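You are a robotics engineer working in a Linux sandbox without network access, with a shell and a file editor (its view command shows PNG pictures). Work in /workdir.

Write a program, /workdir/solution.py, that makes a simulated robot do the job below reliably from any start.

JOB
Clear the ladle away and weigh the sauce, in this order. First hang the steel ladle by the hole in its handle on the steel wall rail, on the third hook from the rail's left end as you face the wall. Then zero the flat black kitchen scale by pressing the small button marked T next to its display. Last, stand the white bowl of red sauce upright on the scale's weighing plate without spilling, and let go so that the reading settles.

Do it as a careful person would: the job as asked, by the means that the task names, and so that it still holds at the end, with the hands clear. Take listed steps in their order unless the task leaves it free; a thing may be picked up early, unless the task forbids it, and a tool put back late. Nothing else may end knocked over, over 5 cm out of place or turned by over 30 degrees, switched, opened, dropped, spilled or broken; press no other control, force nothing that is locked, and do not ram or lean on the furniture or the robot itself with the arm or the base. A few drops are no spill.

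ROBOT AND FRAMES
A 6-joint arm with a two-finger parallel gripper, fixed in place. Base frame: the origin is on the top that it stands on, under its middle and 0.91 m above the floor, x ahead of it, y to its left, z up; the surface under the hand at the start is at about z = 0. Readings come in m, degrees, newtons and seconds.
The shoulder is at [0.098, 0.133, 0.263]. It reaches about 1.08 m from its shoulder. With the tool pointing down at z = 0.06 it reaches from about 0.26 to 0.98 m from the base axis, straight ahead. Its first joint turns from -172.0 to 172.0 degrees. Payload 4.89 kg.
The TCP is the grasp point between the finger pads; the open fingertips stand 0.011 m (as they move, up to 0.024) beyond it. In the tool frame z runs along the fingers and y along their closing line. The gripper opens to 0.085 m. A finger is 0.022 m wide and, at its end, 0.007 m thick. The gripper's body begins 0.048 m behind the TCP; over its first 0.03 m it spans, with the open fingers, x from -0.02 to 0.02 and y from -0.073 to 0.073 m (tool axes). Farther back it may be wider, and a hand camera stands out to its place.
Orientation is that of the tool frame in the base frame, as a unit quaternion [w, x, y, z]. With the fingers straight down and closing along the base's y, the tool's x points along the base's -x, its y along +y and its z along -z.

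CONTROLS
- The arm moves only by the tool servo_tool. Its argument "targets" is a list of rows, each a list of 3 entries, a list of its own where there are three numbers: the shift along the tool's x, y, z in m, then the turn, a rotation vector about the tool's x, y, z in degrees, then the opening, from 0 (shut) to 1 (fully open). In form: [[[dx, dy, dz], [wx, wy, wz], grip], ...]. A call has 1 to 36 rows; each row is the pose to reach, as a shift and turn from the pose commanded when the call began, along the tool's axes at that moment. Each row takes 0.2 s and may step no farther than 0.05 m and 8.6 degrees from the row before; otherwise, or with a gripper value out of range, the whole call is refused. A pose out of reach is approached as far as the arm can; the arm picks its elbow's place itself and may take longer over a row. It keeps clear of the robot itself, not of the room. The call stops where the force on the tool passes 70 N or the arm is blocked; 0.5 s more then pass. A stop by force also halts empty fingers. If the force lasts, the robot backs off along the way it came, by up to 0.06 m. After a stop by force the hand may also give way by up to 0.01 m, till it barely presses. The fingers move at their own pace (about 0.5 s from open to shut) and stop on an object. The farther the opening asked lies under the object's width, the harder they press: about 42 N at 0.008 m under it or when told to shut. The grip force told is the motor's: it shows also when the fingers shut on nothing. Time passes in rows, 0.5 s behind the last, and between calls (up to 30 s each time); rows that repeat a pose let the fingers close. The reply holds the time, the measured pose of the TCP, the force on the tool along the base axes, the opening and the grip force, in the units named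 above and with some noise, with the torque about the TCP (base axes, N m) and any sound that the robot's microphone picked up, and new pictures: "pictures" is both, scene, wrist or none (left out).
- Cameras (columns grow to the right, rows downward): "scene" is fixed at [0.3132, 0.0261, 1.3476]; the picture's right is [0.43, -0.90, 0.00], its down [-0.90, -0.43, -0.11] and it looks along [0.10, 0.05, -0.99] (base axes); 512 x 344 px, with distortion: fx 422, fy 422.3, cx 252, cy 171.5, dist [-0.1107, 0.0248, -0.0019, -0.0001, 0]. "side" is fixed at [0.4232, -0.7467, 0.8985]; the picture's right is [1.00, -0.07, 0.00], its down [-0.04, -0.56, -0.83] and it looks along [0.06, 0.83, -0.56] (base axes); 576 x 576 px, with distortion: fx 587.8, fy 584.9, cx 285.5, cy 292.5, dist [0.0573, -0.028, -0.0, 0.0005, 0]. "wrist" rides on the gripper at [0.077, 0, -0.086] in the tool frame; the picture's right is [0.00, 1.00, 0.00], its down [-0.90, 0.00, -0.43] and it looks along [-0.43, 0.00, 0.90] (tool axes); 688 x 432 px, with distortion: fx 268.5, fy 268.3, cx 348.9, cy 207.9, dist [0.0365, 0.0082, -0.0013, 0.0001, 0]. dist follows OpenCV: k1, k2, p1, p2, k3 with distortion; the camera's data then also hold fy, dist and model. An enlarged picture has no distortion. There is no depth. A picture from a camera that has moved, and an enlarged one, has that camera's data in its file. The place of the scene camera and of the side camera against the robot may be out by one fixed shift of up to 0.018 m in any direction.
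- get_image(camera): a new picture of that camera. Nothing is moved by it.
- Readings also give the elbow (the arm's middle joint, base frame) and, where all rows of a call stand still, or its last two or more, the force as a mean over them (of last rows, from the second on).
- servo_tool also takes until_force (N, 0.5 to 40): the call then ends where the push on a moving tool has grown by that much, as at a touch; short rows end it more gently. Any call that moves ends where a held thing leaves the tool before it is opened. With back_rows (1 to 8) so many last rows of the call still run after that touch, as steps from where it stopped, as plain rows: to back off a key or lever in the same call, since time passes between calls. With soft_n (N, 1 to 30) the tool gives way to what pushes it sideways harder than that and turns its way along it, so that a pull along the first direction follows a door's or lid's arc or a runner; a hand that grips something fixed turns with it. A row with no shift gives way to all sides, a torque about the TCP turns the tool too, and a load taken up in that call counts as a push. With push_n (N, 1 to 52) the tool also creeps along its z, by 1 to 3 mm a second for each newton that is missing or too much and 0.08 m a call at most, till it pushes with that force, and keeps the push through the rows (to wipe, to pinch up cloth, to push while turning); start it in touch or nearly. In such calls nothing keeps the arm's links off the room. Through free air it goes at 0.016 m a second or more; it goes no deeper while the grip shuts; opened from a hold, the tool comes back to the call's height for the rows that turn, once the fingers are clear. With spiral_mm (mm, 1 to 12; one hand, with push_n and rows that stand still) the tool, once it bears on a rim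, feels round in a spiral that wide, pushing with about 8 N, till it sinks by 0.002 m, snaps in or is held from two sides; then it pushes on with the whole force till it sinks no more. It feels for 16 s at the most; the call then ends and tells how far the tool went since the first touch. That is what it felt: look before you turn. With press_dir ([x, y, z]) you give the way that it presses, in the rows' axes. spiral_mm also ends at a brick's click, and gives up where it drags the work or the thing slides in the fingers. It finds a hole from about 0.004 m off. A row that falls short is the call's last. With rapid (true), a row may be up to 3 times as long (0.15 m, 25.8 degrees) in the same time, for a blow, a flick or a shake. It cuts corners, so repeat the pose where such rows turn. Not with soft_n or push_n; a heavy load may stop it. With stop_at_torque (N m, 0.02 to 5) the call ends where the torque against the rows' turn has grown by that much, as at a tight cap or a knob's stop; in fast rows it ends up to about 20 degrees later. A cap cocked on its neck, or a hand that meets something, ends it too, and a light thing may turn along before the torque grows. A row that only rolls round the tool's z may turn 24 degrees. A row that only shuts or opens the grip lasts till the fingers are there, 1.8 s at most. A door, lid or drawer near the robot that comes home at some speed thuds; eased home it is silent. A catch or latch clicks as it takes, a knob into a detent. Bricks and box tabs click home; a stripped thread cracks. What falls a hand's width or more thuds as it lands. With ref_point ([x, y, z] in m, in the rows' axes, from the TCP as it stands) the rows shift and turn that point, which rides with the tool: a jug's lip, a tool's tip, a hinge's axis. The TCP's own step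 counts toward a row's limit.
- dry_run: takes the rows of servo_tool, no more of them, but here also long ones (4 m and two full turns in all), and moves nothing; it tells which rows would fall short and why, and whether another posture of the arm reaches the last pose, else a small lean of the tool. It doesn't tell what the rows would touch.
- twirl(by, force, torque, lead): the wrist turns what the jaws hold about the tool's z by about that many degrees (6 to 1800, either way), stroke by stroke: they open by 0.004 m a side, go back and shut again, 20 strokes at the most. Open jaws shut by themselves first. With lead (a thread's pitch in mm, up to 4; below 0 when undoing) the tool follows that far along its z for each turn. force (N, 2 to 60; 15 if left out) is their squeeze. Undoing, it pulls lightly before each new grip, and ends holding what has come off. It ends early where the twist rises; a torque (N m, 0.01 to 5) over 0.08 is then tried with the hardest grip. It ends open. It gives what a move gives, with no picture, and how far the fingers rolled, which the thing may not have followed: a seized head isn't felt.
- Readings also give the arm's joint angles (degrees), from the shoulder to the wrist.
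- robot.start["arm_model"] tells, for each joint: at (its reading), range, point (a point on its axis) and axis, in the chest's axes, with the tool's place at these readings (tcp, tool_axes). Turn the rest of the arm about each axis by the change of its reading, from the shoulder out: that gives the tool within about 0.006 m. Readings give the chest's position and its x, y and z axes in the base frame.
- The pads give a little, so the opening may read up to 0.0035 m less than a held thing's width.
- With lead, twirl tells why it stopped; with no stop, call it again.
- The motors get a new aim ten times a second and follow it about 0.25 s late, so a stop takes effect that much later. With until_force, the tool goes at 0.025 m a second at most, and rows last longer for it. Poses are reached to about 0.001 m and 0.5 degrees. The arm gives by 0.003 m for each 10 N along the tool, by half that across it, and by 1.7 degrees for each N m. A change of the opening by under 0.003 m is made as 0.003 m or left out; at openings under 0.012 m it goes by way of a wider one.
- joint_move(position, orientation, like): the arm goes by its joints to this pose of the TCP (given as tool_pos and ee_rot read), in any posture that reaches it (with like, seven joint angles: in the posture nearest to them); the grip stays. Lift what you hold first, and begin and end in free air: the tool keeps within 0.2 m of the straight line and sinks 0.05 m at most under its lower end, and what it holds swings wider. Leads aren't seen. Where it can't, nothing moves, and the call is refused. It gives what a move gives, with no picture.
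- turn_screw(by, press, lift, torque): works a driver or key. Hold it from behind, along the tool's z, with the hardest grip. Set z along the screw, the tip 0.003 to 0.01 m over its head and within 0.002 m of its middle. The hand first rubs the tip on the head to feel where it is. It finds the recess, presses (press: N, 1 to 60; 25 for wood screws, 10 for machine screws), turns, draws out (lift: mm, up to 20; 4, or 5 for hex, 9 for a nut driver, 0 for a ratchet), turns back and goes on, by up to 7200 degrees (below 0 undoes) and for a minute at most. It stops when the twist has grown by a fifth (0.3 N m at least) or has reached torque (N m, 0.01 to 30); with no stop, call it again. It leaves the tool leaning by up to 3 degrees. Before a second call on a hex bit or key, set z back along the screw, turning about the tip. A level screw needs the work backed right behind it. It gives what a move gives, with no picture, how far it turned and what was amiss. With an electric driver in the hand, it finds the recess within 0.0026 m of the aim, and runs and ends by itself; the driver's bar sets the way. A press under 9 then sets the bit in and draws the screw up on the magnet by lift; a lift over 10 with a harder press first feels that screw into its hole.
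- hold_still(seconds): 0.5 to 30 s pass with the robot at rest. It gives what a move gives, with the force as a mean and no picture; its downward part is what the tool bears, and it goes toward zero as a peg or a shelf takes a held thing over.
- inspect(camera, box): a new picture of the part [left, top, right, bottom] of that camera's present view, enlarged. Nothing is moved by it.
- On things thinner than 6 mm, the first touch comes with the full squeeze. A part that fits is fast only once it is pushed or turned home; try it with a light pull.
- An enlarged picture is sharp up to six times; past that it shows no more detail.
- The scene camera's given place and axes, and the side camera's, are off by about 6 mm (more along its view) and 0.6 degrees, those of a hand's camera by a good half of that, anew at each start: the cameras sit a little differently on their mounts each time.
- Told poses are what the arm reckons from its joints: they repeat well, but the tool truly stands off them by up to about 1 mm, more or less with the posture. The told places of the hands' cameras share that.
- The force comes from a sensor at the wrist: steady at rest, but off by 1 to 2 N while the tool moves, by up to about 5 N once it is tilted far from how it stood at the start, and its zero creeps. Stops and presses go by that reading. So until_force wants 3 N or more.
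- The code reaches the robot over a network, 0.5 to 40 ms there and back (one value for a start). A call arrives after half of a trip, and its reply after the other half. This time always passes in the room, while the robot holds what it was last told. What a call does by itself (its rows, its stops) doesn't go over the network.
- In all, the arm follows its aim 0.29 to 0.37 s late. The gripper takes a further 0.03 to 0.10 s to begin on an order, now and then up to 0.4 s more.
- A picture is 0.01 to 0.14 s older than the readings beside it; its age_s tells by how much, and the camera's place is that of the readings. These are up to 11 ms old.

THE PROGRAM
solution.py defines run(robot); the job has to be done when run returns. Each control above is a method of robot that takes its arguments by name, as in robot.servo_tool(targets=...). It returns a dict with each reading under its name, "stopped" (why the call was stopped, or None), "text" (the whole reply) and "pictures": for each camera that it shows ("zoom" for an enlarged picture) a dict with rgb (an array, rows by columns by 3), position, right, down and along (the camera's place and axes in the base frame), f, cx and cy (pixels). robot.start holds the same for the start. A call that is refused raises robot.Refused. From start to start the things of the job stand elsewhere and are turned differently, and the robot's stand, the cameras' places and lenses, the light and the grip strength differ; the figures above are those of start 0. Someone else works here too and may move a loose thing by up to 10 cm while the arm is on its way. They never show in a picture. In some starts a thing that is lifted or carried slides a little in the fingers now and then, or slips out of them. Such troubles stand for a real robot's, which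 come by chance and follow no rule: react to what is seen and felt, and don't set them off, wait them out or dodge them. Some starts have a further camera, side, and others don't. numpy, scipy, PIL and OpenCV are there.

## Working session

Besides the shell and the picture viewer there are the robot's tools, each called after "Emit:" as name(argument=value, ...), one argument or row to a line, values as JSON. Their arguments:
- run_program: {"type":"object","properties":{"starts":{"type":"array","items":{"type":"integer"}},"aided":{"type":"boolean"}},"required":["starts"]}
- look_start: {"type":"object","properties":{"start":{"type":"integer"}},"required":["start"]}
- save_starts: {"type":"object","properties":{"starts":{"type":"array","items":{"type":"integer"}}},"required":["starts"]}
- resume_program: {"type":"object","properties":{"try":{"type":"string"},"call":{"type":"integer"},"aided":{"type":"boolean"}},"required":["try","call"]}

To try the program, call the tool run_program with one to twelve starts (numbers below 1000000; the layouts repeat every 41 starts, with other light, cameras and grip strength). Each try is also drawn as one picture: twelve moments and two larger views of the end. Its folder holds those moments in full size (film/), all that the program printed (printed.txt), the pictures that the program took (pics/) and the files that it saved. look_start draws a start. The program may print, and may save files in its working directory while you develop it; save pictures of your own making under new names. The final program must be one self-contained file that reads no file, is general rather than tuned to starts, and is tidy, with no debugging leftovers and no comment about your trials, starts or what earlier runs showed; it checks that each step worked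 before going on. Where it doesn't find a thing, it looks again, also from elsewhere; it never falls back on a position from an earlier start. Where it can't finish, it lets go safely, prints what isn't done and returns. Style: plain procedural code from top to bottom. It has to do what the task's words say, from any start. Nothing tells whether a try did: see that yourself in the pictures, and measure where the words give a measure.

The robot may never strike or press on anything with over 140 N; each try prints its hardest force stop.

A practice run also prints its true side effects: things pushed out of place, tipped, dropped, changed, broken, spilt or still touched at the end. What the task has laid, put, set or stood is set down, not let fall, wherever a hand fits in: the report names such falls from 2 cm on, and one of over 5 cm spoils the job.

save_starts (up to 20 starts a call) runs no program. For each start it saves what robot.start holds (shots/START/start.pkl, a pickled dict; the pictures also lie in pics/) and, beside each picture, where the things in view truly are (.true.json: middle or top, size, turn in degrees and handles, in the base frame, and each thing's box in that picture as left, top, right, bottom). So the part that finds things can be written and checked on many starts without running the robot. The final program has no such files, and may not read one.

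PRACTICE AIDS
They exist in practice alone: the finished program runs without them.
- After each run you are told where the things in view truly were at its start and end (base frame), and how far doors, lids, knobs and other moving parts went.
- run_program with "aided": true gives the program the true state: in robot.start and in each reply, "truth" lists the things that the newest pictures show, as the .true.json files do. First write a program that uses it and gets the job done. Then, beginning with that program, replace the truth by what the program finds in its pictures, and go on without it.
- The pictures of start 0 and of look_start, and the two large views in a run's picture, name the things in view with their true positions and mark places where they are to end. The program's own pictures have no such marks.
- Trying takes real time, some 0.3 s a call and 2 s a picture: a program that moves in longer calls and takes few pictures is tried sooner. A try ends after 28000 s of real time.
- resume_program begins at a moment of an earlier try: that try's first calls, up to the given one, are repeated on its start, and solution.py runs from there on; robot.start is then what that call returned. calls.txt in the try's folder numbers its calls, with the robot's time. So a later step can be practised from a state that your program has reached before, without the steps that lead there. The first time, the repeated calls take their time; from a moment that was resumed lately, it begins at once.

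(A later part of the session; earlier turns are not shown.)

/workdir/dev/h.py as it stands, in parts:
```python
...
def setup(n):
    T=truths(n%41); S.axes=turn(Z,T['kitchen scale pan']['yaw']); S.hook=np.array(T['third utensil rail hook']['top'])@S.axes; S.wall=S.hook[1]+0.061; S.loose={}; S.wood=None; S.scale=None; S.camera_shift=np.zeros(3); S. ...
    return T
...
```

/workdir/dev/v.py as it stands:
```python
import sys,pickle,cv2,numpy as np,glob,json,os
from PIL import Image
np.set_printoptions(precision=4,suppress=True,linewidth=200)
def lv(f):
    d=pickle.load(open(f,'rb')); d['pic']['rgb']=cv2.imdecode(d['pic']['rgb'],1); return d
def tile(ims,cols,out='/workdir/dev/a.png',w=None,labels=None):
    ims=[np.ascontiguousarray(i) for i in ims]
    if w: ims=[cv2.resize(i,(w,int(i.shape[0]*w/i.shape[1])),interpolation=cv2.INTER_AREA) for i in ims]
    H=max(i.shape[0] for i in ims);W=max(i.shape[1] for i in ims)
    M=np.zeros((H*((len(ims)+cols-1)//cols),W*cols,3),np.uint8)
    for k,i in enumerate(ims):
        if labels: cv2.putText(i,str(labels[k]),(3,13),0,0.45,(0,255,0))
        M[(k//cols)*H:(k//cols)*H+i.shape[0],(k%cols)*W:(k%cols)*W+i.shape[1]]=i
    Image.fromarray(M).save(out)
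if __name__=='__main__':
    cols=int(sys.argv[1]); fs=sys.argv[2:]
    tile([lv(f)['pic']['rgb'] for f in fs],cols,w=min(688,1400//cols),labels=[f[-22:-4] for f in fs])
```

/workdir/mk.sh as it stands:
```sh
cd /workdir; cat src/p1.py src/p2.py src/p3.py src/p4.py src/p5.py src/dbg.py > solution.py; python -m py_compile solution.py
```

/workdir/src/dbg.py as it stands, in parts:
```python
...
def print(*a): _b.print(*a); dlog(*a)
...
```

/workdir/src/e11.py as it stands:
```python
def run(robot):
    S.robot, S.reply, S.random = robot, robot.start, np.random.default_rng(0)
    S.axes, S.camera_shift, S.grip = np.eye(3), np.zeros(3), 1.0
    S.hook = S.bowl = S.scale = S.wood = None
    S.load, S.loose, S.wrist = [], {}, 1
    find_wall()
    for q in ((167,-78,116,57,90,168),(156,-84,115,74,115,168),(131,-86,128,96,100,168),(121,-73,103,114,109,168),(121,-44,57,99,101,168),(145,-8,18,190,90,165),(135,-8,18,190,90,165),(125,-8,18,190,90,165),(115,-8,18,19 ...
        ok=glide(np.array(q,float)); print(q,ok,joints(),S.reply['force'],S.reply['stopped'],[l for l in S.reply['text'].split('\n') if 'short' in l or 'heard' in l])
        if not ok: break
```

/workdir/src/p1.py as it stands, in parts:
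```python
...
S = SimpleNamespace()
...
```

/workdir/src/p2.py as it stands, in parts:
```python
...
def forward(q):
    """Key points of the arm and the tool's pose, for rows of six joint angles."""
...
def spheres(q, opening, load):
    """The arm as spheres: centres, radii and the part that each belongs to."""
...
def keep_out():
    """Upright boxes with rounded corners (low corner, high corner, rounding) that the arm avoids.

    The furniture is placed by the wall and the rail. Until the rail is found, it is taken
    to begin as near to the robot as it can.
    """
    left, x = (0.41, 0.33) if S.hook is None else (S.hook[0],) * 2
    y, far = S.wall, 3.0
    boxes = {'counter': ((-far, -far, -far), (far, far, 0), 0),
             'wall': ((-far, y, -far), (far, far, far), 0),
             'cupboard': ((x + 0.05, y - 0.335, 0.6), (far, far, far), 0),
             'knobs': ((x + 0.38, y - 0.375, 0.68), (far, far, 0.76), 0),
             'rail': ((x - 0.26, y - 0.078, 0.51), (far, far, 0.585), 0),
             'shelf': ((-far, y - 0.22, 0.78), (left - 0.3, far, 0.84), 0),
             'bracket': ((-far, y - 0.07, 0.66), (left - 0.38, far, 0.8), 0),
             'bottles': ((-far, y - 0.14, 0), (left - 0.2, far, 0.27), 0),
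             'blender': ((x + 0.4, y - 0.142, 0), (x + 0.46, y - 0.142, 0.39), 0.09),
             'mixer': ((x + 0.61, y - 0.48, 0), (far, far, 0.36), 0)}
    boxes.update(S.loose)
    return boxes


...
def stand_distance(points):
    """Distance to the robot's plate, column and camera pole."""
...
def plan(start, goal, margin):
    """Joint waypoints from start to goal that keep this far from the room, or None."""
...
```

View /workdir/runs/022_start74/film.png

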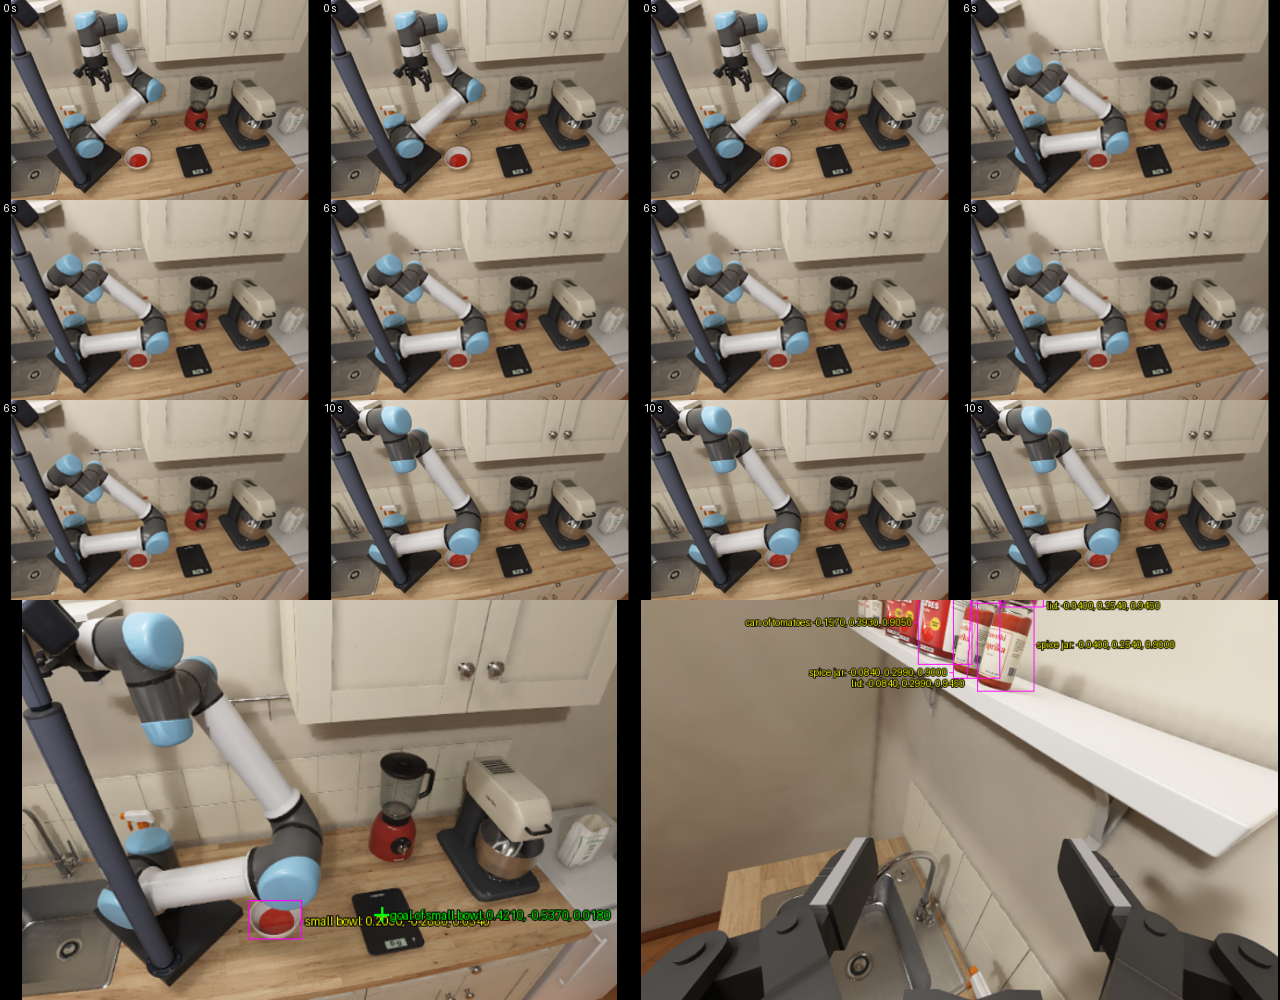

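```bash
cd /workdir; python - <<'E'
s=open('src/p2.py').read()
s=s.replace("""             'bracket':""","""             'jars': ((-far, y - 0.23, 0.8), (left - 0.56, far, 0.98), 0),
             'bracket':""")
open('src/p2.py','w').write(s)
E
cd dev; cat > t27.py <<'E'
from t20 import *
import h
T=setup(33); S.reply={'width':0.085}
start=np.array([165,-69,93,24,90,165.])
def outs(q):
    a=forward(q); return np.sum((a.centre-a.hub)*np.cross(a.side,Z),1)
c0=h.clearance
def cl(q,*a):
    q=np.atleast_2d(q); c,r,parts=spheres(q,0.085,[]); g=(stand_distance(c)-r)[:,~np.isin(parts,('shoulder','upper arm'))].min(1)
    return np.minimum(np.minimum(c0(q,*a),g-0.035),np.where(outs(q)>-0.07,-1,1))
h.clearance=cl
f=lambda p: None if p is None else np.round(p).astype(int).tolist()
for g in ((158,-8,18,190,90,165),)*4:
    t=time.time(); print(g,cl(np.array(g,float)),f(plan(start,np.array(g,float),0.015)),'%.0fs'%(time.time()-t))
E
python t27.py
```

```text
(158, -8, 18, 190, 90, 165) [0.0113] [[165, -69, 93, 24, 90, 165], [156, -55, 76, 78, 130, 170], [128, -40, 52, 88, 105, 162], [158, -8, 18, 190, 90, 165]] 1s
(158, -8, 18, 190, 90, 165) [0.0113] [[165, -69, 93, 24, 90, 165], [159, -68, 87, 49, 86, 163], [161, -57, 67, 99, 112, 153], [135, -53, 71, 112, 103, 171], [158, -8, 18, 190, 90, 165]] 1s
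(158, -8, 18, 190, 90, 165) [0.0113] [[165, -69, 93, 24, 90, 165], [160, -71, 94, 49, 108, 153], [145, -51, 57, 103, 103, 133], [158, -8, 18, 190, 90, 165]] 1s
(158, -8, 18, 190, 90, 165) [0.0113] [[165, -69, 93, 24, 90, 165], [157, -56, 68, 44, 108, 155], [117, -58, 58, 154, 124, 172], [158, -8, 18, 190, 90, 165]] 1s
```

```bash
cd /workdir; sed -i 's/for q in ((167,-78.*(145,-8,18,190,90,165),/for q in ((160,-71,94,49,108,153),(145,-51,57,103,103,133),(158,-8,18,190,90,165),(150,-2,14,190,90,165),(142,-2,14,190,90,165),/; s/(135,-8,18,190,90,165),(125,-8,18,190,90,165),(115,-8,18,190,90,165),(95,-8,18,190,90,165)/(135,-2,14,190,90,165),(125,-2,14,190,90,165),(100,-2,14,190,90,165)/' src/e11.py; cat src/p1.py src/p2.py src/p3.py src/p4.py src/p5.py src/e11.py src/dbg.py > solution.py; grep -n "for q in ((" solution.py
```

```text
1337:    for q in ((160,-71,94,49,108,153),(145,-51,57,103,103,133),(158,-8,18,190,90,165),(150,-2,14,190,90,165),(142,-2,14,190,90,165),(135,-2,14,190,90,165),(125,-2,14,190,90,165),(100,-2,14,190,90,165)):
```

Emit:
run_program(
  starts=[74],
  aided=true,
)

```text
start 74: the program ran to its end; ended at 17 s after 8 calls; force stops 0; side effects: none; picture: runs/023_start74/film.png
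truly, at the start (base frame, m): sauce ladle middle [0.458, -0.156, 0.03], turned -8.0 degrees; third utensil rail hook top [0.487, -0.078, 0.515], turned -45.0 degrees; kitchen scale tare button middle [0.387, -0.65, 0.019], slid to -0.0 (shut 0.0, open 0.002); small bowl middle [0.209, -0.288, 0.034], turned -1.0 degrees; kitchen scale pan top [0.421, -0.537, 0.018], turned -45.0 degrees
truly, at the end (base frame, m): sauce ladle middle [0.458, -0.156, 0.03], turned -8.0 degrees; third utensil rail hook top [0.487, -0.078, 0.515], turned -45.0 degrees; kitchen scale tare button middle [0.387, -0.65, 0.019], slid to -0.0 (shut 0.0, open 0.002); small bowl middle [0.209, -0.288, 0.034], turned -1.0 degrees; kitchen scale pan top [0.421, -0.537, 0.018], turned -45.0 degrees
truly, parts that move: kitchen scale tare button slides from 0 (shut) to 2 (open) mm: -0 at the start, -0 to -0 on the way, -0 at the end
(160, -71, 94, 49, 108, 153) True [159.9 -70.9  93.8  48.8 108.  153. ] [0.9, 1.5, 1.6] None []
(145, -51, 57, 103, 103, 133) True [145.2 -51.1  57.1 103.1 102.9 133.1] [-0.2, 3.9, 2.6] None []
(158, -8, 18, 190, 90, 165) True [157.7  -8.4  18.7 190.3  90.1 165.3] [-3.7, 2.7, -2.5] None []
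(150, -2, 14, 190, 90, 165) True [153.2  -0.7  12.5 190.   89.8 161.8] [-3.5, 2.6, -2.7] None []
(142, -2, 14, 190, 90, 165) True [142.4  -1.9  14.  190.   90.  164.6] [-3.3, 2.7, -2.7] None []
(135, -2, 14, 190, 90, 165) True [135.2  -2.2  14.3 190.   90.  164.7] [-3.6, 2.8, -2.6] None []
(125, -2, 14, 190, 90, 165) True [125.5  -2.   14.2 190.2  90.  164.5] [-3.3, 2.5, -2.7] None []
(100, -2, 14, 190, 90, 165) True [ 98.3  -2.4  14.  189.7  90.2 166.8] [-3.9, 2.7, -2.7] None []
```

```bash
cd /workdir/dev; ls ../runs/023_start74/film; python - <<'E'
from v import *
fs=sorted(glob.glob('/workdir/runs/023_start74/film/*.png'))
tile([cv2.resize(np.array(Image.open(f).convert('RGB'))[:260,:230],None,fx=1.5,fy=1.5) for f in fs[-8:]],4,labels=[os.path.basename(f) for f in fs[-8:]])
E
```

```text
00_0s.png
01_0s.png
02_6s.png
03_6s.png
04_6s.png
05_12s.png
06_12s.png
07_17s.png
08_17s.png
09_17s.png
10_17s.png
11_17s.png
```

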